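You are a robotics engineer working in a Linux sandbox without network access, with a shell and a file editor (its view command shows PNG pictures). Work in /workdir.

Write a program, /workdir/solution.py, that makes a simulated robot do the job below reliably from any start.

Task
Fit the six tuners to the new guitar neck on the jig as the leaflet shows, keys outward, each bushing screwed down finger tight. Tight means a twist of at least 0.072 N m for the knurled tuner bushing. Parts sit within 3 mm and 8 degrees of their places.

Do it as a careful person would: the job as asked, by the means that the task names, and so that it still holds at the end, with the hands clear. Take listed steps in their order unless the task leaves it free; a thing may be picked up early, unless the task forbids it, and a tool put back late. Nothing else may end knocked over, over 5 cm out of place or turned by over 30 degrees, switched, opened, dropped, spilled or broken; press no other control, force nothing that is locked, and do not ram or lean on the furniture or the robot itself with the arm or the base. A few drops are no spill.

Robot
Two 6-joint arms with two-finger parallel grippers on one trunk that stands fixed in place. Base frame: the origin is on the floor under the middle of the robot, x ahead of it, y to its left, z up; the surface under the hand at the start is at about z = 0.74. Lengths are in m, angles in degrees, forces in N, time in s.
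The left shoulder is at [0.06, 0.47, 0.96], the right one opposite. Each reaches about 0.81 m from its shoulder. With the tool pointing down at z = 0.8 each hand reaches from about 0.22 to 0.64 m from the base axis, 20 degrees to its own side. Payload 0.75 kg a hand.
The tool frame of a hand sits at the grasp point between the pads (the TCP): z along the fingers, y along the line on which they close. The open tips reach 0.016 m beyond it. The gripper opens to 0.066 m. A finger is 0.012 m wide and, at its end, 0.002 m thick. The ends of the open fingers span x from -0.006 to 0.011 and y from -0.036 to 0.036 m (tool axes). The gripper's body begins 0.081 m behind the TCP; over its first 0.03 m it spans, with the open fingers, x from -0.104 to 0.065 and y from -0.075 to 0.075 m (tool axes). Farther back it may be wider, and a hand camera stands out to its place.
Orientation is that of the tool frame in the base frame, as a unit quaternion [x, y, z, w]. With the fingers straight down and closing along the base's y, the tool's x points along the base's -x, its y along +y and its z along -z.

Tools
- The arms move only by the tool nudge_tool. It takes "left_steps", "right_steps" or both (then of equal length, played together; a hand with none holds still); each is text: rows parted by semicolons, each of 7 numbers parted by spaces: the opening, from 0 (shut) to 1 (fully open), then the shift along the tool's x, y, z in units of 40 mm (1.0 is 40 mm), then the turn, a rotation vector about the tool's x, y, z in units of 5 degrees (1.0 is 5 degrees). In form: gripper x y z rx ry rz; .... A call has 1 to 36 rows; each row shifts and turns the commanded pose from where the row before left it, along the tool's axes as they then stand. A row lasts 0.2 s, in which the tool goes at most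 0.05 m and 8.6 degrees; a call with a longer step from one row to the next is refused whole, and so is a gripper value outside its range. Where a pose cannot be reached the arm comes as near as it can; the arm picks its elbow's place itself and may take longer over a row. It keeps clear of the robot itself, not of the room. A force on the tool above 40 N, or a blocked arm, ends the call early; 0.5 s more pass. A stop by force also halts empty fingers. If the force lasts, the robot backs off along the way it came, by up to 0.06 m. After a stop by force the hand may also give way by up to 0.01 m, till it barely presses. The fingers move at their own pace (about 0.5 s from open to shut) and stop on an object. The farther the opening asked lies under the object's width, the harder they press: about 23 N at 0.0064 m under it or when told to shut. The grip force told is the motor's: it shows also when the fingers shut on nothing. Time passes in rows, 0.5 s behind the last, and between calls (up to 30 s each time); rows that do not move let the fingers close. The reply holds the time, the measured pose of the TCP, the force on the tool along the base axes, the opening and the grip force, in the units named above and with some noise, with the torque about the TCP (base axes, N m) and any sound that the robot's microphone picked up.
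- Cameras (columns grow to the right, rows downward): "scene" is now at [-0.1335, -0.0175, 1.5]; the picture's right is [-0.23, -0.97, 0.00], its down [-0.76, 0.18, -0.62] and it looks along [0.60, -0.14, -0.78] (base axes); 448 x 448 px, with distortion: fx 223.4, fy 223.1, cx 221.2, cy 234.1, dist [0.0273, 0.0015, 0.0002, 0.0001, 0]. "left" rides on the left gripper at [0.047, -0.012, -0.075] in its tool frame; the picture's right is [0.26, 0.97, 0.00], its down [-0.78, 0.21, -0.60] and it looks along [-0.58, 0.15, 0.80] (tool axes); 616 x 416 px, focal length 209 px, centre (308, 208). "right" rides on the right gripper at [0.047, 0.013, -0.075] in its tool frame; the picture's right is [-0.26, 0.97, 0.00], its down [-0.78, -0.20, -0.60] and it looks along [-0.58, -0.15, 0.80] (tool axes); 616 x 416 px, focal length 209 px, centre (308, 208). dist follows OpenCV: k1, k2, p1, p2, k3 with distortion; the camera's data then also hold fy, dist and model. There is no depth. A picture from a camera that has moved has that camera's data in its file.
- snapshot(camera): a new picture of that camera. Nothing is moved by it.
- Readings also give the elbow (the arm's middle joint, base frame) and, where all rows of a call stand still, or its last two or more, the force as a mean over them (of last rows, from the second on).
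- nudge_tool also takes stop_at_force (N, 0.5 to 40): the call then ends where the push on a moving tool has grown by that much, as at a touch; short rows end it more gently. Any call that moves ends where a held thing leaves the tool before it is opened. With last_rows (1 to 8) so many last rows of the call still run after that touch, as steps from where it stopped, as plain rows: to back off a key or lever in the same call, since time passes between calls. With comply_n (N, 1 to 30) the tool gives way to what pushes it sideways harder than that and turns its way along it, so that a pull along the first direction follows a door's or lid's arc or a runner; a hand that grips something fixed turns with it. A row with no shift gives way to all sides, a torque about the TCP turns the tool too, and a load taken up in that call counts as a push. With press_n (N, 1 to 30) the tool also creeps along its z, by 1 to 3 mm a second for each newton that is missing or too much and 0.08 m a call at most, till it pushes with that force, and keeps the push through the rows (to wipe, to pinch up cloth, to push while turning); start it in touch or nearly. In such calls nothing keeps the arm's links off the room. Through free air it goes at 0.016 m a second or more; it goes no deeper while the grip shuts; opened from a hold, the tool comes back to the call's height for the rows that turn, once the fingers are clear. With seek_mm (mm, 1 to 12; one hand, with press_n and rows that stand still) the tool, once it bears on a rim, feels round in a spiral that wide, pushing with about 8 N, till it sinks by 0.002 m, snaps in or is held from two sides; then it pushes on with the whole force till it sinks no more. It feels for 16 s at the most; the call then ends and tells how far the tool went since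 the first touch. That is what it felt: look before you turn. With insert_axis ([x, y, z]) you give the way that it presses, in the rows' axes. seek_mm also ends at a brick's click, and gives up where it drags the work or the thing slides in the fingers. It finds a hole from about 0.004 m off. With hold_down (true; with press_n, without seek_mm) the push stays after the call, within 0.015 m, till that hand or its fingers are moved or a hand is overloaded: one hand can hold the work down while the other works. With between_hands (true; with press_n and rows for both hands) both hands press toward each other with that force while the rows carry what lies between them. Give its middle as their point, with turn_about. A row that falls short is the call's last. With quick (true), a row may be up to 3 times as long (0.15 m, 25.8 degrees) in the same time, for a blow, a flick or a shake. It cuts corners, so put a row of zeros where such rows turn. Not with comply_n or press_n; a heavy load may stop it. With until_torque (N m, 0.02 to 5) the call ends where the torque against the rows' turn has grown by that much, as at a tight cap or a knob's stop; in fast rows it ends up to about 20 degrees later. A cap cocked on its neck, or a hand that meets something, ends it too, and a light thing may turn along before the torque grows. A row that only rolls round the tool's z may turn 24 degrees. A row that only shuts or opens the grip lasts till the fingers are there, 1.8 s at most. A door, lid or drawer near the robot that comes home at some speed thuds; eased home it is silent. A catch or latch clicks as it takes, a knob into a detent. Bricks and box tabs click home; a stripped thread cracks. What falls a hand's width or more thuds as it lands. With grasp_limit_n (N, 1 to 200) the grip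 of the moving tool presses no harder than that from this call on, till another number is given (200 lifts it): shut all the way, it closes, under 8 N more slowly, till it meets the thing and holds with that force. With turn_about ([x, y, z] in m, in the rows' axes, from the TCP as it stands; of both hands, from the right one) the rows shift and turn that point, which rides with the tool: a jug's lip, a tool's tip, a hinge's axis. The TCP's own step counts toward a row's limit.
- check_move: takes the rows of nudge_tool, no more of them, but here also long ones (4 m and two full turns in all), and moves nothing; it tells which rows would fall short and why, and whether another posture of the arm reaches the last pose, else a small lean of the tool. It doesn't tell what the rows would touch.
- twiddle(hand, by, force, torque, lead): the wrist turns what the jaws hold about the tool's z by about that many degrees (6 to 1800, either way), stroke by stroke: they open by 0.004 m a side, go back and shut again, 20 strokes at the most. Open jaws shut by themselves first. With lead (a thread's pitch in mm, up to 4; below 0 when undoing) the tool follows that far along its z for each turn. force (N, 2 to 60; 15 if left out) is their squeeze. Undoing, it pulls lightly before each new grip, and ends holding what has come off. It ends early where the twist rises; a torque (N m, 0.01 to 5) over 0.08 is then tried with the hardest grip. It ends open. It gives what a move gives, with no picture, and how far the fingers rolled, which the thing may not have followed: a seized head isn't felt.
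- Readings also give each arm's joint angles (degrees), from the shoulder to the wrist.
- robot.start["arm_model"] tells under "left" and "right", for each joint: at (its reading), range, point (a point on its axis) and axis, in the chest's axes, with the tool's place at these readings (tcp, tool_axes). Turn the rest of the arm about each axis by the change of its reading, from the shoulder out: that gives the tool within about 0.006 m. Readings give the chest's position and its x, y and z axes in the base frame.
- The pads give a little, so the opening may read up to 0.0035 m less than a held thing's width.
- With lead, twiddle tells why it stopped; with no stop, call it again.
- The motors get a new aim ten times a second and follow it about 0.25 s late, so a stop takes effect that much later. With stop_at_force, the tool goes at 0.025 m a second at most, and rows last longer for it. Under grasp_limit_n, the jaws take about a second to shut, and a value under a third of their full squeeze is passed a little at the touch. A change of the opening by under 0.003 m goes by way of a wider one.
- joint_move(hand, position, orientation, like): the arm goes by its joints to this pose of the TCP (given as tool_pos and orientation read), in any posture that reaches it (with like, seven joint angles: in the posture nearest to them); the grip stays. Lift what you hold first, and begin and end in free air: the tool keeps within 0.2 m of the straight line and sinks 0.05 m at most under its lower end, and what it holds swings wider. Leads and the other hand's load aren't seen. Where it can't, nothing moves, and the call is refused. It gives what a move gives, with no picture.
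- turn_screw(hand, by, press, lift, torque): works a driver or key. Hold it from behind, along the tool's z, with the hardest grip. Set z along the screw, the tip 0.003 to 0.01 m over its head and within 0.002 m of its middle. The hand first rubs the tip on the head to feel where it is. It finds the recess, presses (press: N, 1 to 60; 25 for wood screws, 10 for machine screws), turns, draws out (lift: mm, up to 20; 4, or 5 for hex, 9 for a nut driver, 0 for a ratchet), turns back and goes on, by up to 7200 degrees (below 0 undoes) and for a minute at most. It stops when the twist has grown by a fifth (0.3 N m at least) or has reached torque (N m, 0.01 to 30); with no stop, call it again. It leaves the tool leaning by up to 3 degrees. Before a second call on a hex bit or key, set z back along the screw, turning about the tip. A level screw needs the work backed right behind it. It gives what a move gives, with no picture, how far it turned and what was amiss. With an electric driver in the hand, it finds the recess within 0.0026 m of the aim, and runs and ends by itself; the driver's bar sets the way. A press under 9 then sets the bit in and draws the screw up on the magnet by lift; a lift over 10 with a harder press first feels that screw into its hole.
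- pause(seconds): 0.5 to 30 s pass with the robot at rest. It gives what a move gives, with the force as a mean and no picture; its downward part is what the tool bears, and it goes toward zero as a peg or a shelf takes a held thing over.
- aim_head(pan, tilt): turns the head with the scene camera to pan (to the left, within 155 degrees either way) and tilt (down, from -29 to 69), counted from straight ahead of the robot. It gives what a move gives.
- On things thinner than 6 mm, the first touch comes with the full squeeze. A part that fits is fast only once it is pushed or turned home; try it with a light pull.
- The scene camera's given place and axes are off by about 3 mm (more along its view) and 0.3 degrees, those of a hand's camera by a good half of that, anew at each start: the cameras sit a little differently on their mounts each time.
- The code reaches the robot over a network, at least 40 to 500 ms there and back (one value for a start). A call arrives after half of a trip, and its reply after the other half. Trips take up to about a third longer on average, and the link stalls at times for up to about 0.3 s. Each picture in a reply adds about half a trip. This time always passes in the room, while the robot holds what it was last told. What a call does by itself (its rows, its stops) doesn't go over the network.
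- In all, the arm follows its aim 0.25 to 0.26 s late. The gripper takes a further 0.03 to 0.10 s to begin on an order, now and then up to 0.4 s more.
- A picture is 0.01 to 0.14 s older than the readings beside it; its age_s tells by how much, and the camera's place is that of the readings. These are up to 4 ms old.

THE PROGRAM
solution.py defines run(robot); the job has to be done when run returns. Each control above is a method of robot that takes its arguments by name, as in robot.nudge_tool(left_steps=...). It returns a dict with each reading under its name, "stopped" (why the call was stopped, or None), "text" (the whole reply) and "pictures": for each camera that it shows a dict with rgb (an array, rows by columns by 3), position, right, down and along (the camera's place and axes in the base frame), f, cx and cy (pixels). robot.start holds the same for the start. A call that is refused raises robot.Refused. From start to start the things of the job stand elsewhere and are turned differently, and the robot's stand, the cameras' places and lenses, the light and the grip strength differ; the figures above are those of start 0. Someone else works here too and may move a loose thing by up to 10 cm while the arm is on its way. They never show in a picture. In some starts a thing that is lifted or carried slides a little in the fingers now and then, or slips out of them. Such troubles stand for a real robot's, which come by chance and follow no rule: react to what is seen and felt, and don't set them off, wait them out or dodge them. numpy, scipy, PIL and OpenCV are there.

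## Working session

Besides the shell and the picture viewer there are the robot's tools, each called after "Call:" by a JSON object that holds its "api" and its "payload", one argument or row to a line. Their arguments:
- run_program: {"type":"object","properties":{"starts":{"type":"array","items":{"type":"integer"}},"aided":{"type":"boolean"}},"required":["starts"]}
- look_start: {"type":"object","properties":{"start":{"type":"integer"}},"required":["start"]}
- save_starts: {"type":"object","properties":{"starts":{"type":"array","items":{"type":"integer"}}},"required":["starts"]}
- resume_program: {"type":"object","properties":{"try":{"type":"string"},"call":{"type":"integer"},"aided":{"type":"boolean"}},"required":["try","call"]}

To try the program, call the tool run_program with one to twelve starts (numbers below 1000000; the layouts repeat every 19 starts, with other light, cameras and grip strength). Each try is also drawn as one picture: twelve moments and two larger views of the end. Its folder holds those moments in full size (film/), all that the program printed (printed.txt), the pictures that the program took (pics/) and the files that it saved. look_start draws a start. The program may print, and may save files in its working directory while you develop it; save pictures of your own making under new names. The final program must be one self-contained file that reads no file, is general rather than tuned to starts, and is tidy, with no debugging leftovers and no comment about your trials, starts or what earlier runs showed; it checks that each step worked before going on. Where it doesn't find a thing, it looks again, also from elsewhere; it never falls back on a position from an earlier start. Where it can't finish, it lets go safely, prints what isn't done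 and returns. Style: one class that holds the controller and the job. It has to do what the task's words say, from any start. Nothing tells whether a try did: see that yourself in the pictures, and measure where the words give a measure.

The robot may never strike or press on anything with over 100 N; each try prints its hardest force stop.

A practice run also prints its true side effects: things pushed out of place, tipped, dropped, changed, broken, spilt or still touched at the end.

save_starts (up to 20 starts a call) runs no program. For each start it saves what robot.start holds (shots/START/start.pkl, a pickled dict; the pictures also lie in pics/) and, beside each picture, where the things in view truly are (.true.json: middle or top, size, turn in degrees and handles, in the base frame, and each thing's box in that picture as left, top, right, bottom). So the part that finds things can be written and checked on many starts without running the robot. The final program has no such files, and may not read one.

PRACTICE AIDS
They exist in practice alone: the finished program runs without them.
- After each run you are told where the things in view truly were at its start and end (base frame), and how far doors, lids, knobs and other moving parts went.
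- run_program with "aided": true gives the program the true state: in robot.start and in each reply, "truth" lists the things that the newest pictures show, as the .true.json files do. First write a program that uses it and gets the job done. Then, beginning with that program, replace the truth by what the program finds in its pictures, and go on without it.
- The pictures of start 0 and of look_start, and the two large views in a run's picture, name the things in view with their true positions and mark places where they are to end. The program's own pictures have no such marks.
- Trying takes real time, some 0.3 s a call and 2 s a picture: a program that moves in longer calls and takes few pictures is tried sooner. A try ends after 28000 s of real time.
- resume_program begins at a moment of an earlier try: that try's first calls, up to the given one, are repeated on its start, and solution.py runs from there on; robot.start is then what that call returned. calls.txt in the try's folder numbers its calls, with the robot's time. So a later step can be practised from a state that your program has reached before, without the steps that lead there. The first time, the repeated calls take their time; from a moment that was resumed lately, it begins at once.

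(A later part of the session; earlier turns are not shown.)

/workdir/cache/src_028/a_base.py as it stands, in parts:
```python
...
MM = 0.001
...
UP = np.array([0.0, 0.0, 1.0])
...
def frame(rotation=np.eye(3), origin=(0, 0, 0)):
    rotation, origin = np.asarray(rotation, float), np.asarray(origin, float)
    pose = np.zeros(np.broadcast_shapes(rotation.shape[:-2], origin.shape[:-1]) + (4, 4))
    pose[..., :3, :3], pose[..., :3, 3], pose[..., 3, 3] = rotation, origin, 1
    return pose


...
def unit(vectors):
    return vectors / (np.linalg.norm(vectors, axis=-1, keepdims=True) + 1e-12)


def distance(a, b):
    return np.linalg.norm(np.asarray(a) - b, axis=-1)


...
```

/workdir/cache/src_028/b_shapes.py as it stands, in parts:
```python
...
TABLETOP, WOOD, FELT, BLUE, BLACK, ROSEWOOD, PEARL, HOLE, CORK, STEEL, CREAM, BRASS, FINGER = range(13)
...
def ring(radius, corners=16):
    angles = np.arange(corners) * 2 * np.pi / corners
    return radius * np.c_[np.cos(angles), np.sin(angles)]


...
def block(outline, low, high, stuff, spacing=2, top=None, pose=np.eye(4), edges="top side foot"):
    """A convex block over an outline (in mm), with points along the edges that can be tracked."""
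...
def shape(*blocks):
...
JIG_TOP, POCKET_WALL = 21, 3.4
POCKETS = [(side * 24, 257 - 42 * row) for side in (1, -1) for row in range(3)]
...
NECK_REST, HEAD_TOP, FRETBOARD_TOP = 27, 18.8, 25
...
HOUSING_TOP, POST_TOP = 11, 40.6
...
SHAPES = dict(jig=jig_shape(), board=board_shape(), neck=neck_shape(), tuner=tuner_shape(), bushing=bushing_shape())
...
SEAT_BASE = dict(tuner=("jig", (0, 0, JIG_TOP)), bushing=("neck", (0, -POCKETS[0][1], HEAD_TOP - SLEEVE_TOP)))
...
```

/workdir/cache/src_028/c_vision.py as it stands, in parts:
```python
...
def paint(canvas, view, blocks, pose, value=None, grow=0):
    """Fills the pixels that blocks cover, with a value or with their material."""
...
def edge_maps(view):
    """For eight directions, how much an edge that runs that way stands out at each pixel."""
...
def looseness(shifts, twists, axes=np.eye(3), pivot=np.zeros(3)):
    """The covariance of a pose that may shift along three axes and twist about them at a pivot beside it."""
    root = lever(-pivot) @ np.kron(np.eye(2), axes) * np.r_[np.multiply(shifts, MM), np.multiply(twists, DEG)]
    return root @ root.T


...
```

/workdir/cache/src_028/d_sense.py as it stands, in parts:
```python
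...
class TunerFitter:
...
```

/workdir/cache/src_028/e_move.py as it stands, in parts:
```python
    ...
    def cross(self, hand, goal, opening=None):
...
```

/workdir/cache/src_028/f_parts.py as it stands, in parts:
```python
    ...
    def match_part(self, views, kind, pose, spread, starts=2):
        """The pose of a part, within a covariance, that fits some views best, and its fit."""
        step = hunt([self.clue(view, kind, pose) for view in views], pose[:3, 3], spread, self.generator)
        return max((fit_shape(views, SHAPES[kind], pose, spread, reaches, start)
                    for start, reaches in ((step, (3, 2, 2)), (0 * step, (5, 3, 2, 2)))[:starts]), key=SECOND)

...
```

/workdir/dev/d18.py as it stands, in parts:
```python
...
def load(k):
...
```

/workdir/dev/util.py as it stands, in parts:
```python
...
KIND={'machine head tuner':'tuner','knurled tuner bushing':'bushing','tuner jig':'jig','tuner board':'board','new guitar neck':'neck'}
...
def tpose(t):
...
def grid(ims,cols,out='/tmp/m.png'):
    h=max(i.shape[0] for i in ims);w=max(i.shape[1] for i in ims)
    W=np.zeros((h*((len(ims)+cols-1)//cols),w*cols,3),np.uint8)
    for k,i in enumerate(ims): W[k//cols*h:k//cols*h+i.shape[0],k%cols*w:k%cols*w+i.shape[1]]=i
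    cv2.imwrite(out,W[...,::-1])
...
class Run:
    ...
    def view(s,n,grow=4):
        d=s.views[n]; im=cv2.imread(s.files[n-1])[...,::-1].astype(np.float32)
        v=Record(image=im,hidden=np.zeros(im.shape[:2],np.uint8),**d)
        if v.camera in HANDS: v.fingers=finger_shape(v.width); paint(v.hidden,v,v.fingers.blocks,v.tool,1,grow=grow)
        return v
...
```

```bash
cd /workdir/dev; sed -n 236,246p ../src/b_shapes.py; sed -n 18,108p ../src/b_shapes.py; cat > t41.py <<'E'
from util import *
import sys,os
rows=[]
for run in sorted(glob.glob('/workdir/runs/02[457]_*')):
    run=os.path.basename(run)
    if not glob.glob(f'/workdir/runs/{run}/pics/*.png'): continue
    r=Run(run)
    for n,v in r.views.items():
        if not v.get('held') or v['camera']=='scene': continue
        k,p,s=v['parts'][v['held'][0]]
        if k!='bushing': continue
        seats=[v['marks']['neck']@frame(origin=np.add(SEAT_BASE[k][1],(x,y,0))*MM) for x,y in POCKETS]
        i=int(np.argmin([distance(q[:3,3],p[:3,3]) for q in seats])); est=(p-seats[i])[:3,3]
        if np.hypot(*est[:2])>.012 or not .02<est[2]<.05: continue
        T=[t for t in v['truth'] if KIND.get(t['name'])==k]; U=[u for u in v['truth'] if KIND.get(u['name'])=='tuner']
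        if not T or not U: continue
        t=min(T,key=lambda t:distance(t['centre'],p[:3,3])); u=min(U,key=lambda u:distance(tpose(u)[:2,3],seats[i][:2,3]))
        true=tpose(t)[:3,3]-tpose(u)[:3,3]-[0,0,.018]
        if distance(true,est)>.015: continue
        al=unit((p-v['pose'])[:3,3]*(1,1,0)); B=np.array([al,np.cross(UP,al),UP])
        rows.append(dict(run=run,n=n,seat=i,est=est,true=true,B=B,err=B@(est-true)/MM,el=np.degrees(np.arcsin(unit((v['pose']-p)[:3,3])[2])),agree=v['agreement'],tilt=t['tilt']))
pickle.dump(rows,open('/tmp/rows.pkl','wb'))
E=np.array([r['err'] for r in rows]); print(len(rows),E.mean(0),E.std(0),np.percentile(abs(E),[90,99],axis=0))
for r in rows:
    if abs(r['err'][1])>1.8 or abs(r['err'][0])>3.5: print(r['run'],r['n'],r['seat'],r['err'].round(1),'h%.0f el%.0f'%(r['est'][2]/MM,r['el']),r['tilt'],{k[0]:round(a,2) for k,a in r['agree'].items()})
E
python t41.py | tail -60
```

```text
    points = carry(inverse(tool), forward(hand, joints)[1][1:4])
    cube = lattice(*[(-0.04, 0.04)] * 3)
    links = [Record(corners=np.vstack([start + cube, end + cube])) for start, end in zip(points, points[1:])]
    return GRIPPERS[hand].blocks + OPEN_FINGERS.blocks + links, tool


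SHAPES = dict(jig=jig_shape(), board=board_shape(), neck=neck_shape(), tuner=tuner_shape(), bushing=bushing_shape())
SHAPES["head"] = shape(*SHAPES["bushing"].blocks[1:])
SHAPES["post"] = shape(block(ring(2.5, 12), POST_TOP - 8, POST_TOP, STEEL))
SHAPES["stand"] = shape(*[block(oblong(-44, 44, *ends), -NECK_REST, top, WOOD, edges="")
                          for ends, top in (((-565, -20), -14), ((-565, -480), 5), ((-120, -20), 5))])

def ring(radius, corners=16):
    angles = np.arange(corners) * 2 * np.pi / corners
    return radius * np.c_[np.cos(angles), np.sin(angles)]


def oblong(x0, x1, y0, y1):
    (x0, x1), (y0, y1) = sorted((x0, x1)), sorted((y0, y1))
    return np.array([(x0, y0), (x1, y0), (x1, y1), (x0, y1)], float)


def rounded(length, width, radius):
    centres = oblong(-1, 1, -1, 1)[[2, 3, 0, 1]] * [length / 2 - radius, width / 2 - radius]
    arc = ring(radius, 12)
    return np.vstack([centre + arc[np.arange(3 * k, 3 * k + 4) % 12] for k, centre in enumerate(centres)])


def block(outline, low, high, stuff, spacing=2, top=None, pose=np.eye(4), edges="top side foot"):
    """A convex block over an outline (in mm), with points along the edges that can be tracked."""
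    count = len(outline)
    lower = np.c_[outline, np.full(count, low)] * MM
    upper = np.c_[outline if top is None else top, np.full(count, high)] * MM
    sides = unit(np.cross(np.roll(lower, -1, 0) - lower, upper - lower))
    samples = [np.zeros((0, 12))]
    for k in range(count):
        after = (k + 1) % count
        for kind, start, end, other in (("top", upper[k], upper[after], UP),
                                        ("foot", lower[k], lower[after], -UP),
                                        ("side", lower[k], upper[k], sides[k - 1])):
            if kind in edges:
                number = max(1, round(distance(start, end) / (spacing * MM)))
                points = start + ((np.arange(number) + 0.5) / number)[:, None] * (end - start)
                samples.append(np.c_[points, np.tile(np.r_[unit(end - start), sides[k], other], (number, 1))])
    samples = np.vstack(samples).reshape(-1, 4, 3) @ pose[:3, :3].T
    samples[:, 0] += pose[:3, 3]
    normals = np.vstack([sides, UP, -UP]) @ pose[:3, :3].T
    offsets = np.r_[(sides * lower).sum(1), high * MM, -low * MM] + normals @ pose[:3, 3]
    return Record(samples=samples, normals=normals, offsets=offsets, stuff=stuff,
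                  corners=carry(pose, np.vstack([lower, upper])), flat=high - low < 0.2)


def patch(outline, height, stuff, spacing=2):
    """A mark that lies flat on a surface."""
    return block(outline, height - 0.05, height + 0.05, stuff, spacing, edges="top")


def shape(*blocks):
    samples = np.vstack([b.samples for b in blocks])
    solid = [b for b in blocks if not b.flat]
    return Record(blocks=solid, patches=[b for b in blocks if b.flat],
                  points=samples[:, 0], tangents=samples[:, 1], faces=samples[:, 2:],
                  stuff=np.concatenate([np.full(len(b.samples), b.stuff) for b in blocks]),
                  flat=np.concatenate([np.full(len(b.samples), b.flat) for b in blocks]),
                  normals=np.vstack([b.normals for b in solid]),
                  offsets=np.concatenate([b.offsets for b in solid]),
                  firsts=np.cumsum([0] + [len(b.offsets) for b in solid[:-1]]),
                  corners=np.vstack([b.corners for b in solid]), outlines={})


def cast(body, eye, points):
    """Where the rays from an eye through points first meet a shape (1 is at the point), and on what."""
    rates = (points - eye) @ body.normals.T
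    ways = (body.offsets - body.normals @ eye) / np.where(rates == 0, 1e-12, rates)
    enter = np.maximum.reduceat(np.where(rates < 0, ways, -np.inf), body.firsts, axis=1)
    leave = np.minimum.reduceat(np.where(rates < 0, np.inf, ways), body.firsts, axis=1)
    enter = np.where((enter < leave) & (enter > 0), enter, np.inf)
    first = enter.min(1)
    stuff = np.array([b.stuff for b in body.blocks])[enter.argmin(1)]
    return first, np.where(np.isfinite(first), stuff, TABLETOP)


def outline(body, eye):
    """The edge points of a shape that show from an eye (all in the shape's frame)."""
    sight = eye - body.points
    facing = (body.faces * sight[:, None]).sum(2) > 0
    rim = facing[:, 0] != facing[:, 1]
    sharp = (body.faces[:, 0] * body.faces[:, 1]).sum(1) < 0.6
    index = np.flatnonzero(np.where(body.flat, facing[:, 1], rim | (facing.all(1) & sharp)))
    first = cast(body, eye, body.points[index])[0]
    index = index[(1 - first) * np.linalg.norm(sight[index], axis=1) < 0.3 * MM]
    points, stuff, flat = body.points[index], body.stuff[index], body.flat[index]
    outward = unit(np.cross(body.tangents[index], sight[index]))
    away = np.where(flat[:, None], body.faces[index, 0], body.faces[index].sum(1))
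    outward *= np.sign((outward * away).sum(1))[:, None]
    border = flat | (cast(body, eye, points + 0.4 * MM * outward)[1] != stuff)
    edges = Record(points=points, tangents=body.tangents[index], outward=outward, stuff=stuff, border=border)
    return some(edges, border | (stuff != FINGER))


def some(edges, chosen):
    return Record(**{name: values[chosen] for name, values in vars(edges).items()})
158 [ 0.589 -0.097  0.344] [1.643 0.848 1.34 ] [[3.014 1.449 1.759]
 [4.22  2.085 5.792]]
025_start100 155 4 [0.3 2.1 0.1] h27 el30 0 {'j': 0.65, 'n': 0.71}
025_start100 159 4 [ 0.7  1.9 -0.7] h27 el30 1 {'j': 0.58, 'n': 0.72}
025_start100 175 5 [ 1.9  1.8 -1.4] h29 el25 0 {'j': 0.69, 'n': 0.63}
025_start104 112 1 [ 4.2  0.2 -1. ] h21 el33 1 {'n': 0.65}
025_start104 113 1 [ 3.8 -0.  -1.2] h29 el34 1 {'n': 0.66}
025_start104 114 1 [ 4.1  0.6 -0.8] h21 el33 1 {'n': 0.66}
025_start104 125 2 [ 4.2  0.3 -0.2] h30 el28 0 {'n': 0.6, 'j': 0.93}
025_start104 149 4 [ 3.6 -0.3  0.1] h32 el28 2 {'j': 0.35, 'n': 0.74, 'b': 0.98}
025_start104 150 4 [ 4.  -0.7 -0.9] h21 el29 0 {'j': 0.29, 'n': 0.75, 'b': 0.99}
025_start104 152 4 [ 3.9 -1.  -0.7] h21 el29 1 {'j': 0.24, 'n': 0.71, 'b': 0.98}
025_start104 153 4 [ 4.4 -0.1 -0.2] h31 el29 1 {'j': 0.29, 'n': 0.73, 'b': 0.99}
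025_start104 166 5 [ 3.8 -0.5 -0.4] h30 el24 2 {'j': 0.24, 'n': 0.75}
025_start104 167 5 [ 4.3 -0.3 -0.1] h22 el25 1 {'j': 0.31, 'n': 0.73}
025_start104 168 5 [ 4.   0.2 -0.7] h28 el25 1 {'j': 0.2, 'n': 0.75}
025_start104 169 5 [ 4.1  0.1 -0.7] h21 el25 1 {'j': 0.29, 'n': 0.72}
025_start104 170 5 [ 3.9  0.7 -1.2] h27 el26 0 {'j': 0.24, 'n': 0.76}
025_start105 120 1 [ 0.2 -2.3  0.9] h31 el47 1 {'b': 0.98, 'n': 0.72}
025_start105 130 2 [ 1.1 -1.9  0.6] h33 el40 2 {'b': 0.98, 'n': 0.76}
027_start80 74 1 [-0.3 -2.1 -0.7] h29 el25 1 {'b': 0.99, 'n': 0.82}
027_start83 80 5 [-2.5 -2.1  2.6] h29 el32 19 {'j': 0.43, 'b': 0.98, 'n': 0.8}
```

```bash
cd /workdir/dev; grep -n "def maps" -A12 ../src/d_sense.py; cat > t42.py <<'E'
from util import *
rows=pickle.load(open('/tmp/rows.pkl','rb')); runs={}
f=TunerFitter.__new__(TunerFitter); f.generator=np.random.default_rng(0)
SHAPES['long']=shape(block(ring(2.5, 12), 26, POST_TOP, STEEL,1.5,edges='top side'))
for r in rows:
    R=runs.setdefault(r['run'],None) or Run(r['run']); runs[r['run']]=R; v=R.view(r['n'],grow=1)
    v.cover=v.hidden.copy(); k,p,s=v.parts[v.held[0]]; paint(v.cover,v,SHAPES[k].blocks,p,1,grow=1)
    x,y=POCKETS[r['seat']]; place=v.marks['neck']@frame(origin=np.array([x,y-POCKETS[0][1],JIG_TOP-NECK_REST])*MM)
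    m=edge_maps(v); f.maps=lambda view:m
    for name in ('post','long'):
        pose,fit=f.match_part([v],name,place,looseness((2,2,.2),(0,0,0)))
        r[name]=r['B']@(pose-place)[:3,3]/MM; r[name+'fit']=fit
pickle.dump(rows,open('/tmp/rows.pkl','wb'))
high=[r for r in rows if r['est'][2]>.0265 and r['tilt']<8]
E=np.array([r['err'] for r in high]); print(len(high),E.mean(0),E.std(0))
for name in ('post','long'):
    C=np.array([r[name] for r in high]); F=np.array([r[name+'fit'] for r in high]); print(name,'fit',np.percentile(F,[5,25,50,75]),'corr mean',C.mean(0),C.std(0),'resid',(E-C).mean(0),(E-C).std(0),abs(E-C).max(0),[np.corrcoef(E[:,i],C[:,i])[0,1].round(2) for i in (0,1)])
for r in high:
    if abs(r['err'][1])>1.8 or abs(r['err'][0])>3.5 or abs(r['err']-r['long'])[1]>1.5: print(r['run'],r['n'],r['seat'],r['err'].round(1),r['long'].round(1),round(r['longfit'],2))
E
time python t42.py
```

```text
261:    def maps(self, view):
262-        """A view's maps of edges in eight directions, followed by those of the materials."""
263-        if not hasattr(view, "maps"):
264-            view.maps = np.vstack([2 * edge_maps(view), likeness(view, self.grey(view))])
265-        return view.maps
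266-
267-    def seek_landmark(self, view, name, guess, shift, twist):
268-        """Searches a scene view widely for a landmark that lies level."""
269-        surface, stuff = self.surfaces[name]
270-        points = carry(guess, surface)
271-        pivot, spread = points.mean(0), np.diag([*shift, 0, 0, 0, twist]) ** 2
272-        step = hunt([(view, self.maps(view), 8 + stuff, points)], pivot, spread, self.generator)
273-        self.expect(name, shifted(swung(guess, step[3:], pivot), step[:3]), sliding(12, 3))
117 [ 0.495 -0.137  0.181] [1.545 0.831 0.944]
post fit [0.449 0.52  0.56  0.611] corr mean [-1.678 -0.093 -0.025] [1.772 0.847 0.032] resid [ 2.173 -0.044  0.206] [2.041 1.104 0.936] [8.528 6.127 2.497] [np.float64(0.25), np.float64(0.13)]
long fit [0.461 0.554 0.61  0.644] corr mean [-2.01  -0.072 -0.016] [1.553 0.734 0.024] resid [ 2.505 -0.065  0.197] [2.01  1.054 0.941] [10.095  6.006  2.465] [np.float64(0.16), np.float64(0.1)]
025_start100 155 4 [0.3 2.1 0.1] [-2.2  0.2 -0. ] 0.55
025_start100 159 4 [ 0.7  1.9 -0.7] [-1.4  0.  -0. ] 0.54
025_start100 175 5 [ 1.9  1.8 -1.4] [-2.   0.1 -0. ] 0.57
025_start104 101 0 [ 1.9 -1.4  0.5] [ 0.2  3.7 -0. ] 0.4
025_start104 113 1 [ 3.8 -0.  -1.2] [-1.7 -0.3 -0. ] 0.62
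025_start104 125 2 [ 4.2  0.3 -0.2] [-2.1  0.  -0.1] 0.6
025_start104 149 4 [ 3.6 -0.3  0.1] [-1.7  0.  -0. ] 0.61
025_start104 153 4 [ 4.4 -0.1 -0.2] [-1.4  0.1 -0. ] 0.57
025_start104 166 5 [ 3.8 -0.5 -0.4] [-1.7 -0.2 -0. ] 0.59
025_start104 168 5 [ 4.   0.2 -0.7] [-1.5  0.3 -0. ] 0.62
025_start104 170 5 [ 3.9  0.7 -1.2] [-1.5  0.2 -0. ] 0.61
025_start105 120 1 [ 0.2 -2.3  0.9] [-1.  -0.6  0. ] 0.71
025_start105 130 2 [ 1.1 -1.9  0.6] [-1.1 -0.2  0. ] 0.66
025_start110 154 4 [ 1.3  1.6 -2. ] [-1.9 -0.  -0. ] 0.64
027_start80 74 1 [-0.3 -2.1 -0.7] [-3.4 -0.4 -0. ] 0.59
027_start82 84 5 [ 0.2 -0.4  0.8] [-4.9  5.6 -0.1] 0.43
real	0m9.272s
user	0m8.645s
sys	0m0.311s
```

```bash
cd /workdir/dev; grep -n "def backed" -A4 ../src/*.py; grep -n "def upward" -A5 ../src/*.py; grep -n "def nearness" -B12 -A4 ../src/a_base.py; cat ../runs/028_start1023/pics/570_right.json; python -c "
from util import *
grid([cv2.resize(cv2.imread('/workdir/runs/028_start1023/pics/%s.png'%n)[...,::-1],None,fx=1.5,fy=1.5) for n in ('570_right','590_right','605_right','555_left')],2)"; ls ../runs/028_start1023/pics/*.png | xargs -n1 basename | sort -n | head -130 | sed 's/.png//; s/_right/r/; s/_left/l/' | tr '\n' ' '
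```

```text
../src/b_shapes.py:229:def backed(tools):
../src/b_shapes.py-230-    """Tool poses drawn back along the fingers and raised."""
../src/b_shapes.py-231-    return shifted(tools, 25 * MM * (UP - tools[..., :3, 2]))
../src/b_shapes.py-232-
../src/b_shapes.py-233-
../src/a_base.py:125:def upward(tool):
../src/a_base.py-126-    """The steepest way up that keeps a thing midway between the fingers."""
../src/a_base.py-127-    return unit(UP - tool[:3, 1] * tool[2, 1])
../src/a_base.py-128-
../src/a_base.py-129-
../src/a_base.py-130-def tilt(pose):
272-    true = joints + (basis * errors[JOINT_TERMS].reshape(5, 6)).sum(0)
273-    tool, points, axes = forward(hand, true)
274-    rates = np.zeros((len(errors), 6))
275-    rates[JOINT_TERMS] = (basis[:, :, None] * jacobian(hand, true).T).reshape(30, 6)
276-    rates[30:33, :3] = np.eye(3)
277-    rates[33:35] = np.hstack([np.cross(np.eye(3)[:2], tool[:3, 3] - points[0]), np.eye(3)[:2]])
278-    rates[35:38, :3] = unit(points[2] - points[1]), axes[3], axes[5]
279-    rates[38:40, 3:] = tool[:3, :2].T
280-    rates[LOCAL_TERMS] = np.eye(6)
281-    return true, errors[FRAME_TERMS] @ rates[FRAME_TERMS], rates.T
282-
283-
284:def nearness(joints, others):
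285-    """How much of an arm's local errors carries over from one posture to another."""
286-    return np.exp(-np.sum((joints - others) ** 2) / (30 * DEG) ** 2)
{"position": [0.5294, -0.0553, 0.8524], "right": [-0.3737, 0.9037, 0.2091], "down": [0.207, -0.1384, 0.9685], "along": [0.9042, 0.4052, -0.1354], "f": 209.2, "cx": 308.0, "cy": 208.0, "age_s": 0.11}000l 000r 000_scene 008_scene 010r 013r 015r 018r 022l 025l 027l 030l 032l 035l 038l 041l 044l 047l 050l 052l 055l 058l 061l 064l 066l 069l 071l 073l 076l 078l 082r 085r 089l 091l 093l 096l 098l 100l 103l 105l 108l 110l 114r 116r 119r 121r 125l 135l 137l 149l 152l 164l 169l 171l 181l 183l 194l 198l 202r 209r 211r 224r 228r 232l 239l 241l 252l 256l 258l 267l 270l 282l 286l 288l 298l 300l 309r 316r 318r 326r 331r 334l 336r 344r 345l 348r 349l 351r 352l 361r 362l 364r 365l 372r 373l 382r 383l 387r 388l 390r 391l 394l 397r 400l 410l 412l 416l 421l 423l 448l 474l 499l 524l 549l 555l 559r 568r 570r 576r 578r 588r 590r 594r 600r 603r 605r 607r 610l 612l 614l 
```

View /tmp/m.png

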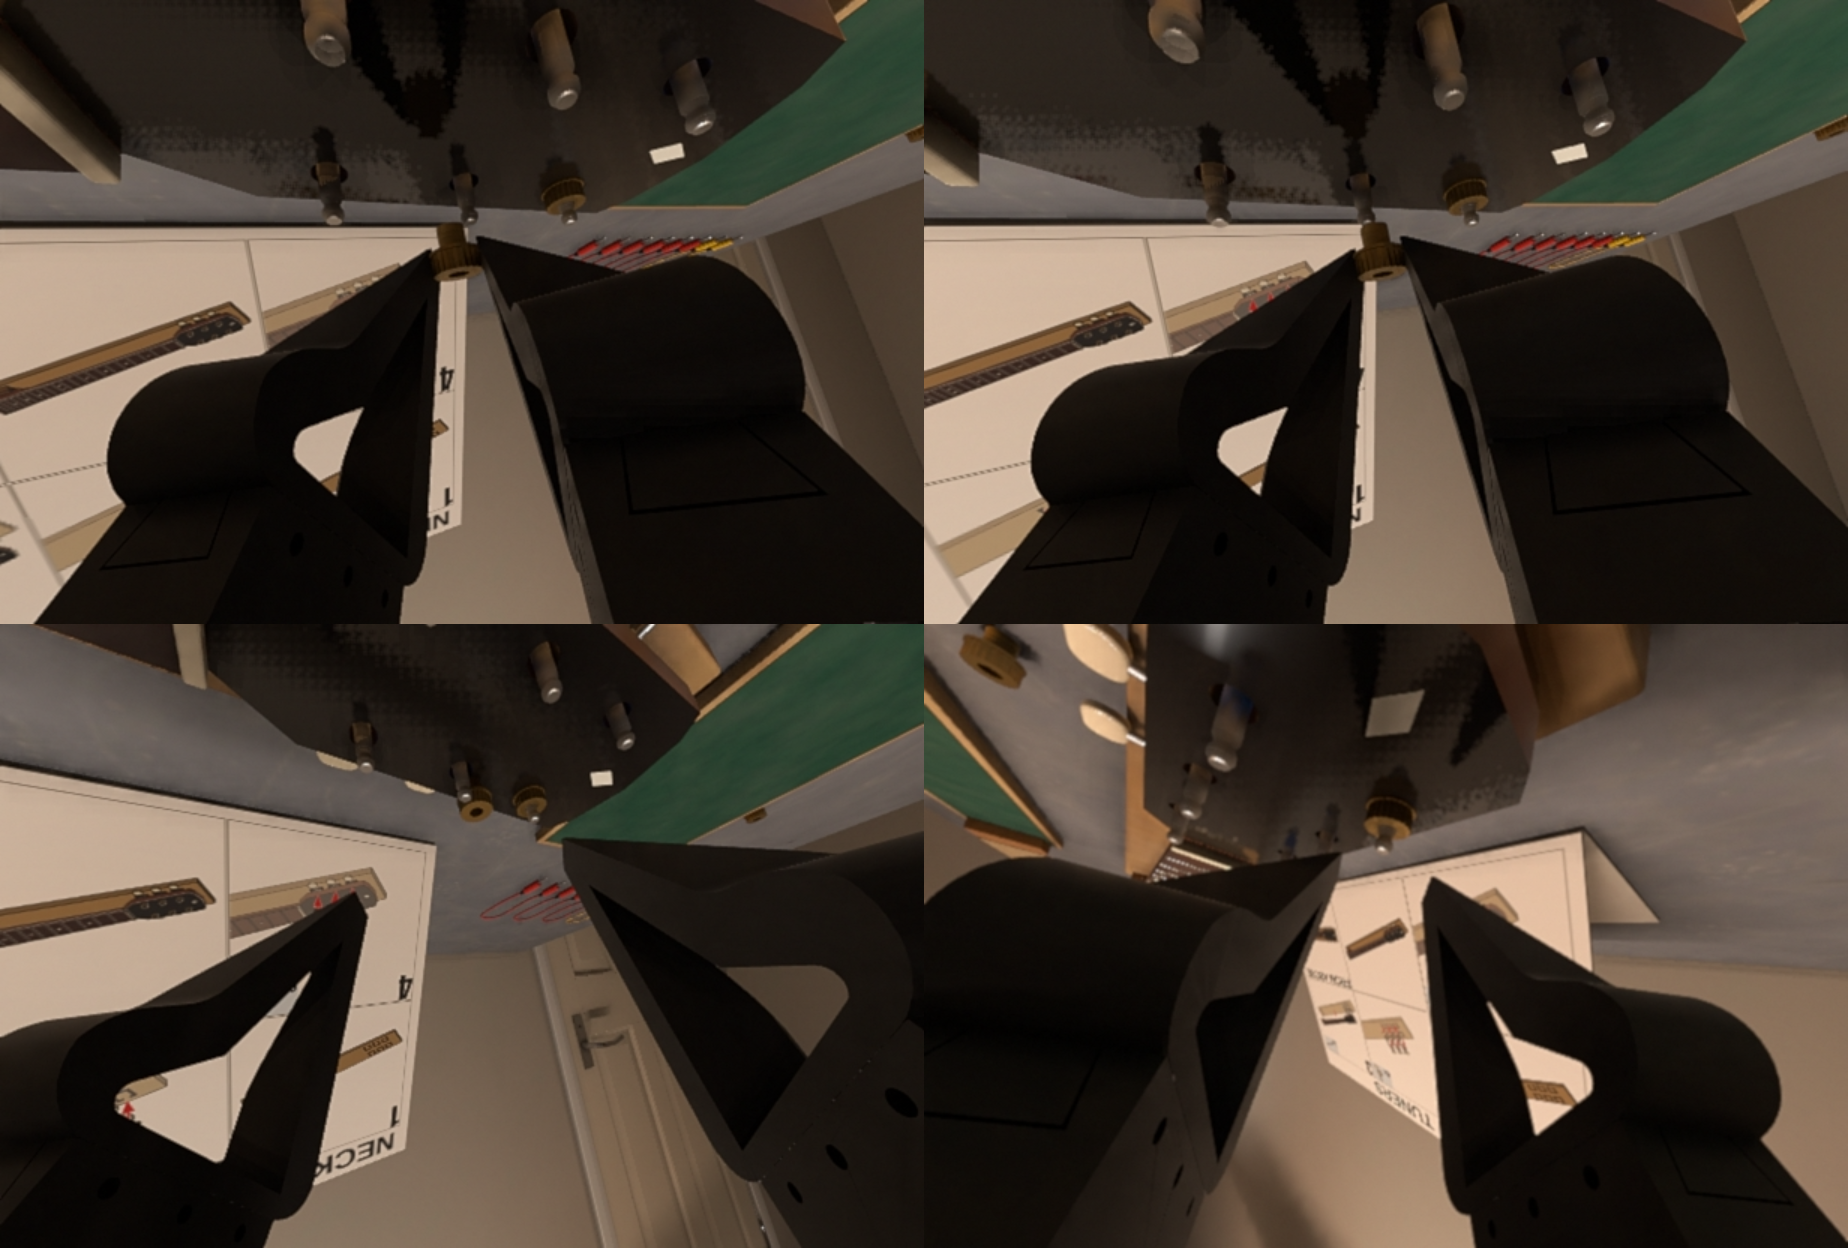

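```bash
cd /workdir; ls; ls cache | tail -20; cmp solution.py cache/final_028.py && echo same; wc -l solution.py src/*.py
```

```text
cache
dev
pics
runs
shots
solution.py
src
start0
tools
cal7.pkl
cal8.pkl
final_028.py
src_024
src_025
src_028
src_pre_tidy
same
  2326 solution.py
   286 src/a_base.py
   381 src/b_shapes.py
   298 src/c_vision.py
   284 src/d_sense.py
   160 src/e_move.py
   102 src/f_parts.py
   193 src/g_plan.py
   622 src/h_job.py
  4652 total
```

```bash
cd /workdir; cat src/d_sense.py
```

```text
# ---------------------------------------------------------------- the robot and its job

class Mishap(Exception):
    """A step that went wrong."""


class Defeat(Exception):
    """One mishap too many, or no time left."""


def cheapest(choices, complaint):
    """What follows the cost in the cheapest of some choices, if any of them can be had."""
    cost, *choice = min(choices, key=FIRST)
    if not np.isfinite(cost):
        raise Mishap(complaint)
    return choice


SLOTS = dict(left=slice(0, 52), right=slice(52, 104), jig=slice(104, 110), board=slice(110, 116), neck=slice(116, 122))
CLEAR_FIT, GOOD_FIT, PART_FIT, FINGER_FIT = 0.65, 0.42, 0.47, 0.75
SEAT_FIT = dict(tuner=0.47, post=0.38, head=0.52)
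SURE_FIT = dict(tuner=0.53, bushing=0.62)
NEAR = (5, 3, 2, 2)
EASY_ROUTE, REGRASP, SLANT = 3.0, 1.5, 0.7
ARC_STEP = 7 * DEG
SQUEEZE, FULL_SQUEEZE, FIRM_TOUCH = 24, 200, 18
LAST_SQUEEZES = (SQUEEZE,) * 7 + (FULL_SQUEEZE,) * 3
TIME_LIMIT = 4500
USUAL_PLACES = dict(board=(0.45, 0.2, TABLE), jig=(0.55, -0.2, TABLE), neck=(0.4, 0.1, TABLE + NECK_REST * MM))

# The looks that calibrate the arms: hand, landmark, spot on it, distance and heading.
FIRST_LOOKS = (("right", "jig", (-70, 130), 0.36, 0), ("right", "jig", (0, 215), 0.2, 50),
               ("right", "neck", (0, -230), 0.26, -30), ("right", "board", (-70, -100), 0.24, 70),
               ("left", "board", (0, -60), 0.38, 0), ("left", "jig", (0, 215), 0.24, -50),
               ("left", "board", (90, -10), 0.26, 0), ("left", "board", (0, 90), 0.26, 60),
               ("left", "board", (-100, 20), 0.26, 0), ("left", "board", (-30, -90), 0.26, -70))
FIRST_SPREAD = np.diag(np.r_[ARM_SPREAD, ARM_SPREAD, [0] * 18] ** 2)


class TunerFitter:
    def __init__(self, robot):
        self.robot, self.reply = robot, robot.start
        self.generator = np.random.default_rng(0)
        self.state, self.spread = np.zeros(len(FIRST_SPREAD)), FIRST_SPREAD.copy()
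        self.surfaces = {name: surface_points(SHAPES[name], self.generator) for name in LANDMARKS}
        self.origins, self.parts, self.arms, self.stand, self.search = {}, [], {}, None, None
        self.oriented = self.neck_laid = self.inspected = False
        self.setbacks, self.patience = 0, 40
        for hand in HANDS:
            joints = read_joints(self.reply, hand)
            mount = inverse(forward(hand, joints)[0]) @ make_view(self.reply["pictures"][hand]).pose
            self.arms[hand] = Record(mount=mount, anchor=joints, aim=joints, bias=np.zeros(6), sure=False, arrivals=0,
                                     opening=FULL_OPENING, held=None, parked=False, watching=False)

    # ------------------------------------------------------------ where things truly are

    def joints(self, hand):
        return read_joints(self.reply, hand)

    def tool_at(self, hand, joints):
        """The true pose of a tool at these readings, and its step per error of the arm."""
        errors = self.state[SLOTS[hand]].copy()
        errors[LOCAL_TERMS] *= nearness(joints, self.arms[hand].anchor)
        true, step, rates = error_model(hand, joints, errors)
        return stepped(forward(hand, true)[0], step), rates

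    def tool(self, hand):
        return self.tool_at(hand, self.joints(hand))[0]

    def readings_for(self, hand, tool):
        """The joint readings at which a tool truly has this pose."""
        joints = backward(hand, tool)
        if np.isnan(joints).any():
            joints = backward(hand, shifted(tool, -0.03 * unit(tool[:3, 3] - SHOULDER[hand])))
        for _ in range(5):
            if not np.isfinite(joints).all():
                break
            joints = joints + np.linalg.solve(jacobian(hand, joints), step_to(self.tool_at(hand, joints)[0], tool))
        return joints

    def pose(self, name):
        return stepped(self.origins[name], self.state[SLOTS[name]])

    def expect(self, name, pose, spread):
        """Forgets where a landmark was and takes it to be at a pose, within a covariance."""
        slot = SLOTS[name]
        self.origins[name], self.state[slot] = pose, 0
        self.spread[slot], self.spread[:, slot] = 0, 0
        self.doubt(name, spread)

    def doubt(self, name, spread):
        """Allows for a landmark having moved."""
        self.spread[SLOTS[name], SLOTS[name]] += spread

    def jostle(self, shift):
        """Allows for the jig having been pushed a little, with all that lies on it."""
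        pivot, steps = carry(self.pose("jig"), [0, 0.2, 0]), np.zeros((len(self.state), 6))
        for name in ("jig", "neck")[:1 + self.neck_laid]:
            steps[SLOTS[name]] = lever(self.pose(name)[:3, 3] - pivot)
        self.spread += steps @ np.diag([shift, shift, 0, 0, 0, shift / 0.35]) ** 2 @ steps.T

    # ------------------------------------------------------------ looking

    def look(self, camera):
        """Takes a picture and learns from it where the camera and the landmarks are."""
        view = self.snapshot(camera)
        self.register(view)
        return view

    def snapshot(self, camera):
        view = make_view(self.robot.snapshot(camera=camera)["pictures"][camera])
        view.camera = camera
        if camera in HANDS:
            view.joints = backward(camera, view.pose @ inverse(self.arms[camera].mount))
            view.fingers, view.held = finger_shape(self.reply[camera + "_width"]), self.arms[camera].held
            self.locate(view)
            paint(view.hidden, view, view.fingers.blocks, view.tool, 1, grow=4)
        for hand in HANDS:
            if hand != camera:
                paint(view.hidden, view, *arm_blocks(hand, self.tool(hand), self.joints(hand)), 1, grow=4)
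        return view

    def locate(self, view):
        """Sets a view's pose from the present estimate, with its steps per term of the estimate."""
        view.steps, view.mount_steps = np.zeros((2, 6, len(self.state)))
        if view.camera == "scene":
            return
        slot = SLOTS[view.camera]
        view.tool, rates = self.tool_at(view.camera, view.joints)
        view.pose = view.tool @ stepped(self.arms[view.camera].mount, self.state[slot][MOUNT_TERMS])
        view.mount_steps[:, slot][:, MOUNT_TERMS] = np.kron(np.eye(2), view.tool[:3, :3])
        view.steps[:, slot] = lever(view.pose[:3, 3] - view.tool[:3, 3]) @ rates
        view.steps += view.mount_steps

    def landmark_steps(self, view, name):
        """How a landmark steps against a camera, about that camera, per term of the estimate."""
        steps = -view.steps
        steps[:, SLOTS[name]] += lever(view.pose[:3, 3] - self.pose(name)[:3, 3])
        return steps

    def cover(self, view, name):
        """The pixels in which other things hide a landmark."""
        hidden = view.hidden.copy()
        for part in self.parts:
            paint(hidden, view, SHAPES[self.bare(part)].blocks, self.place_of(part), 1, grow=2)
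        if name != "neck" and "neck" in self.origins:
            paint(hidden, view, SHAPES["neck"].blocks, self.pose("neck"), 1, grow=3)
        return hidden

    def register(self, view):
        """Updates the estimate from the fingers and the landmarks in a view."""
        self.drift(view.camera, view.joints)
        view.agreement = {}
        if not view.held:
            tries = (self.track(view, "fingers", self.state, reaches) for reaches in (NEAR, (14, 9, *NEAR)))
            fit, *estimate = max(tries, key=FIRST)
            view.agreement["fingers"] = fit
            if fit > FINGER_FIT:
                self.state, self.spread = estimate
        shares = {name: self.showing(view, name) for name in self.origins}
        names = sorted((name for name in shares if shares[name] > 0.03), key=shares.get)
        doubtful = [name for name in names[::-1] if not self.register_landmark(view, name, CLEAR_FIT)]
        for name in sorted(doubtful, key=lambda name: name == "jig" and self.pockets_covered()):
            self.register_landmark(view, name, GOOD_FIT)
        self.locate(view)

    def register_landmark(self, view, name, least):
        """Fits the estimate to a landmark, and tells whether that is settled.

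        Where less than a clear fit will do, the landmark is also sought as if it had been moved.
        """
        state, spread = self.state, self.spread.copy()
        view.cover = self.cover(view, name)
        best = self.track(view, name, self.match(view, name) if self.blur(view, name) > 2.5 else state)
        if best[0] is None:
            return True
        if max(best[0], least) < CLEAR_FIT and not (name == "jig" and self.pockets_covered()):
            if name == "neck" and self.neck_laid:
                self.jostle(8 * MM)
            else:
                self.doubt(name, sliding(8, 1.5))
            again = self.track(view, name, self.match(view, name))
            if again[0] is not None and again[0] > best[0] + 0.1:
                best = again
        view.agreement[name] = best[0]
        self.state, self.spread = best[1:] if best[0] > least else (state, spread)
        return best[0] > least

    def track(self, view, name, guess, reaches=NEAR):
        """How well the edges of a landmark or the fingers can be fitted, and the estimate that follows."""
        before, self.state = self.state, guess
        for reach in reaches:
            self.locate(view)
            if name == "fingers":
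                body, pose, hidden, steps = view.fingers, view.tool, 0 * view.hidden, -view.mount_steps
            else:
                body, pose, hidden, steps = SHAPES[name], self.pose(name), view.cover, self.landmark_steps(view, name)
            eye = view.pose[:3, 3]
            found = find_edges(view, outline(body, carry(inverse(pose), eye)), pose, reach, hidden)
            rows = edge_rows(found, eye)
            weighted = rows.T * edge_weights(found, reach)
            information = weighted @ rows
            gain = self.spread @ steps.T @ inverse(np.eye(6) + information @ steps @ self.spread @ steps.T)
            self.state = before + gain @ (weighted @ found.misses + information @ steps @ (self.state - before))
        after, self.state = self.state, before
        spread = self.spread - gain @ information @ steps @ self.spread
        return agreement(found) if len(found.misses) >= 20 else None, after, (spread + spread.T) / 2

    def match(self, view, name):
        """An estimate, within its doubt, that lays a landmark on its colours and its edges."""
        self.locate(view)
        pose, eye, steps = self.pose(name), view.pose[:3, 3], self.landmark_steps(view, name)
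        edges = outline(SHAPES[name], carry(inverse(pose), eye))
        surface, stuff = self.surfaces[name]
        points = carry(pose, np.vstack([edges.points, surface]))
        kinds = np.r_[edge_directions(view, edges, pose), 8 + stuff]
        pixels = project(view, points)
        chosen = np.flatnonzero((abs(pixels - view.centre) < view.centre + 20).all(1))
        chosen = self.generator.permutation(chosen)[:600]
        doubt = steps @ self.spread @ steps.T + 1e-12 * np.eye(6)
        step = hunt([(view, self.maps(view), kinds[chosen], points[chosen])], eye, doubt, self.generator)
        return self.state + self.spread @ steps.T @ np.linalg.solve(doubt, step)

    def drift(self, hand, joints):
        """Lets the local part of an arm's errors fade as the arm leaves the posture of its last picture."""
        kept = nearness(joints, self.arms[hand].anchor)
        terms = np.arange(len(self.state))[SLOTS[hand]][LOCAL_TERMS]
        self.state[terms] *= kept
        self.spread[terms] *= kept
        self.spread[:, terms] *= kept
        self.spread[terms, terms] += (1.02 - kept ** 2) * ARM_SPREAD[LOCAL_TERMS] ** 2
        self.arms[hand].anchor = joints

    def showing(self, view, name):
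        """The share of a landmark's edges that lie in a view."""
        self.locate(view)
        return shows(view, project(view, carry(self.pose(name), SHAPES[name].points))).mean()

    def blur(self, view, name):
        """By how many pixels a landmark may lie off its expected place in a view."""
        self.locate(view)
        points = carry(self.pose(name), self.generator.permutation(SHAPES[name].points))
        arms = points[shows(view, project(view, points))] - view.pose[:3, 3]
        steps = self.landmark_steps(view, name)
        spread = steps @ self.spread @ steps.T
        angles = [np.trace(lever(arm)[:3] @ spread @ lever(arm)[:3].T) / (arm @ arm) for arm in arms[:12]]
        return view.focal * np.sqrt(np.mean(angles)) if angles else 0

    def grey(self, view):
        """The tones of the bare table in a view."""
        pixels = project(view, lattice(np.arange(0.28, 0.7, 0.008), np.arange(-0.5, 0.5, 0.008), [TABLE]))
        shades = tones(sample(view.image, np.vstack([view.centre, pixels[shows(view, pixels)]])[None])[0])
        middle = np.array([0, 0, np.median(shades[:, 2])])
        for width in (0.2, 0.12, 0.08, 0.06):
            weights = np.exp(-0.5 * (((shades - middle) / (width, width, 0.5)) ** 2).sum(1)) + 1e-9
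            middle = weights @ shades / weights.sum()
        return middle

    def maps(self, view):
        """A view's maps of edges in eight directions, followed by those of the materials."""
        if not hasattr(view, "maps"):
            view.maps = np.vstack([2 * edge_maps(view), likeness(view, self.grey(view))])
        return view.maps

    def seek_landmark(self, view, name, guess, shift, twist):
        """Searches a scene view widely for a landmark that lies level."""
        surface, stuff = self.surfaces[name]
        points = carry(guess, surface)
        pivot, spread = points.mean(0), np.diag([*shift, 0, 0, 0, twist]) ** 2
        step = hunt([(view, self.maps(view), 8 + stuff, points)], pivot, spread, self.generator)
        self.expect(name, shifted(swung(guess, step[3:], pivot), step[:3]), sliding(12, 3))
        view.cover = view.hidden
        self.state = self.track(view, name, self.match(view, name))[1]
        self.expect(name, self.pose(name), sliding(8, 0.8))

    def overview(self):
        """A picture from the head's camera with the arms out of the way; after mishaps, from a new angle."""
        for hand in HANDS:
            self.park(hand)
        if self.setbacks > 1:
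            self.order("aim_head", pan=self.generator.uniform(-25, 0), tilt=self.generator.uniform(48, 58))
        return self.snapshot("scene")
```

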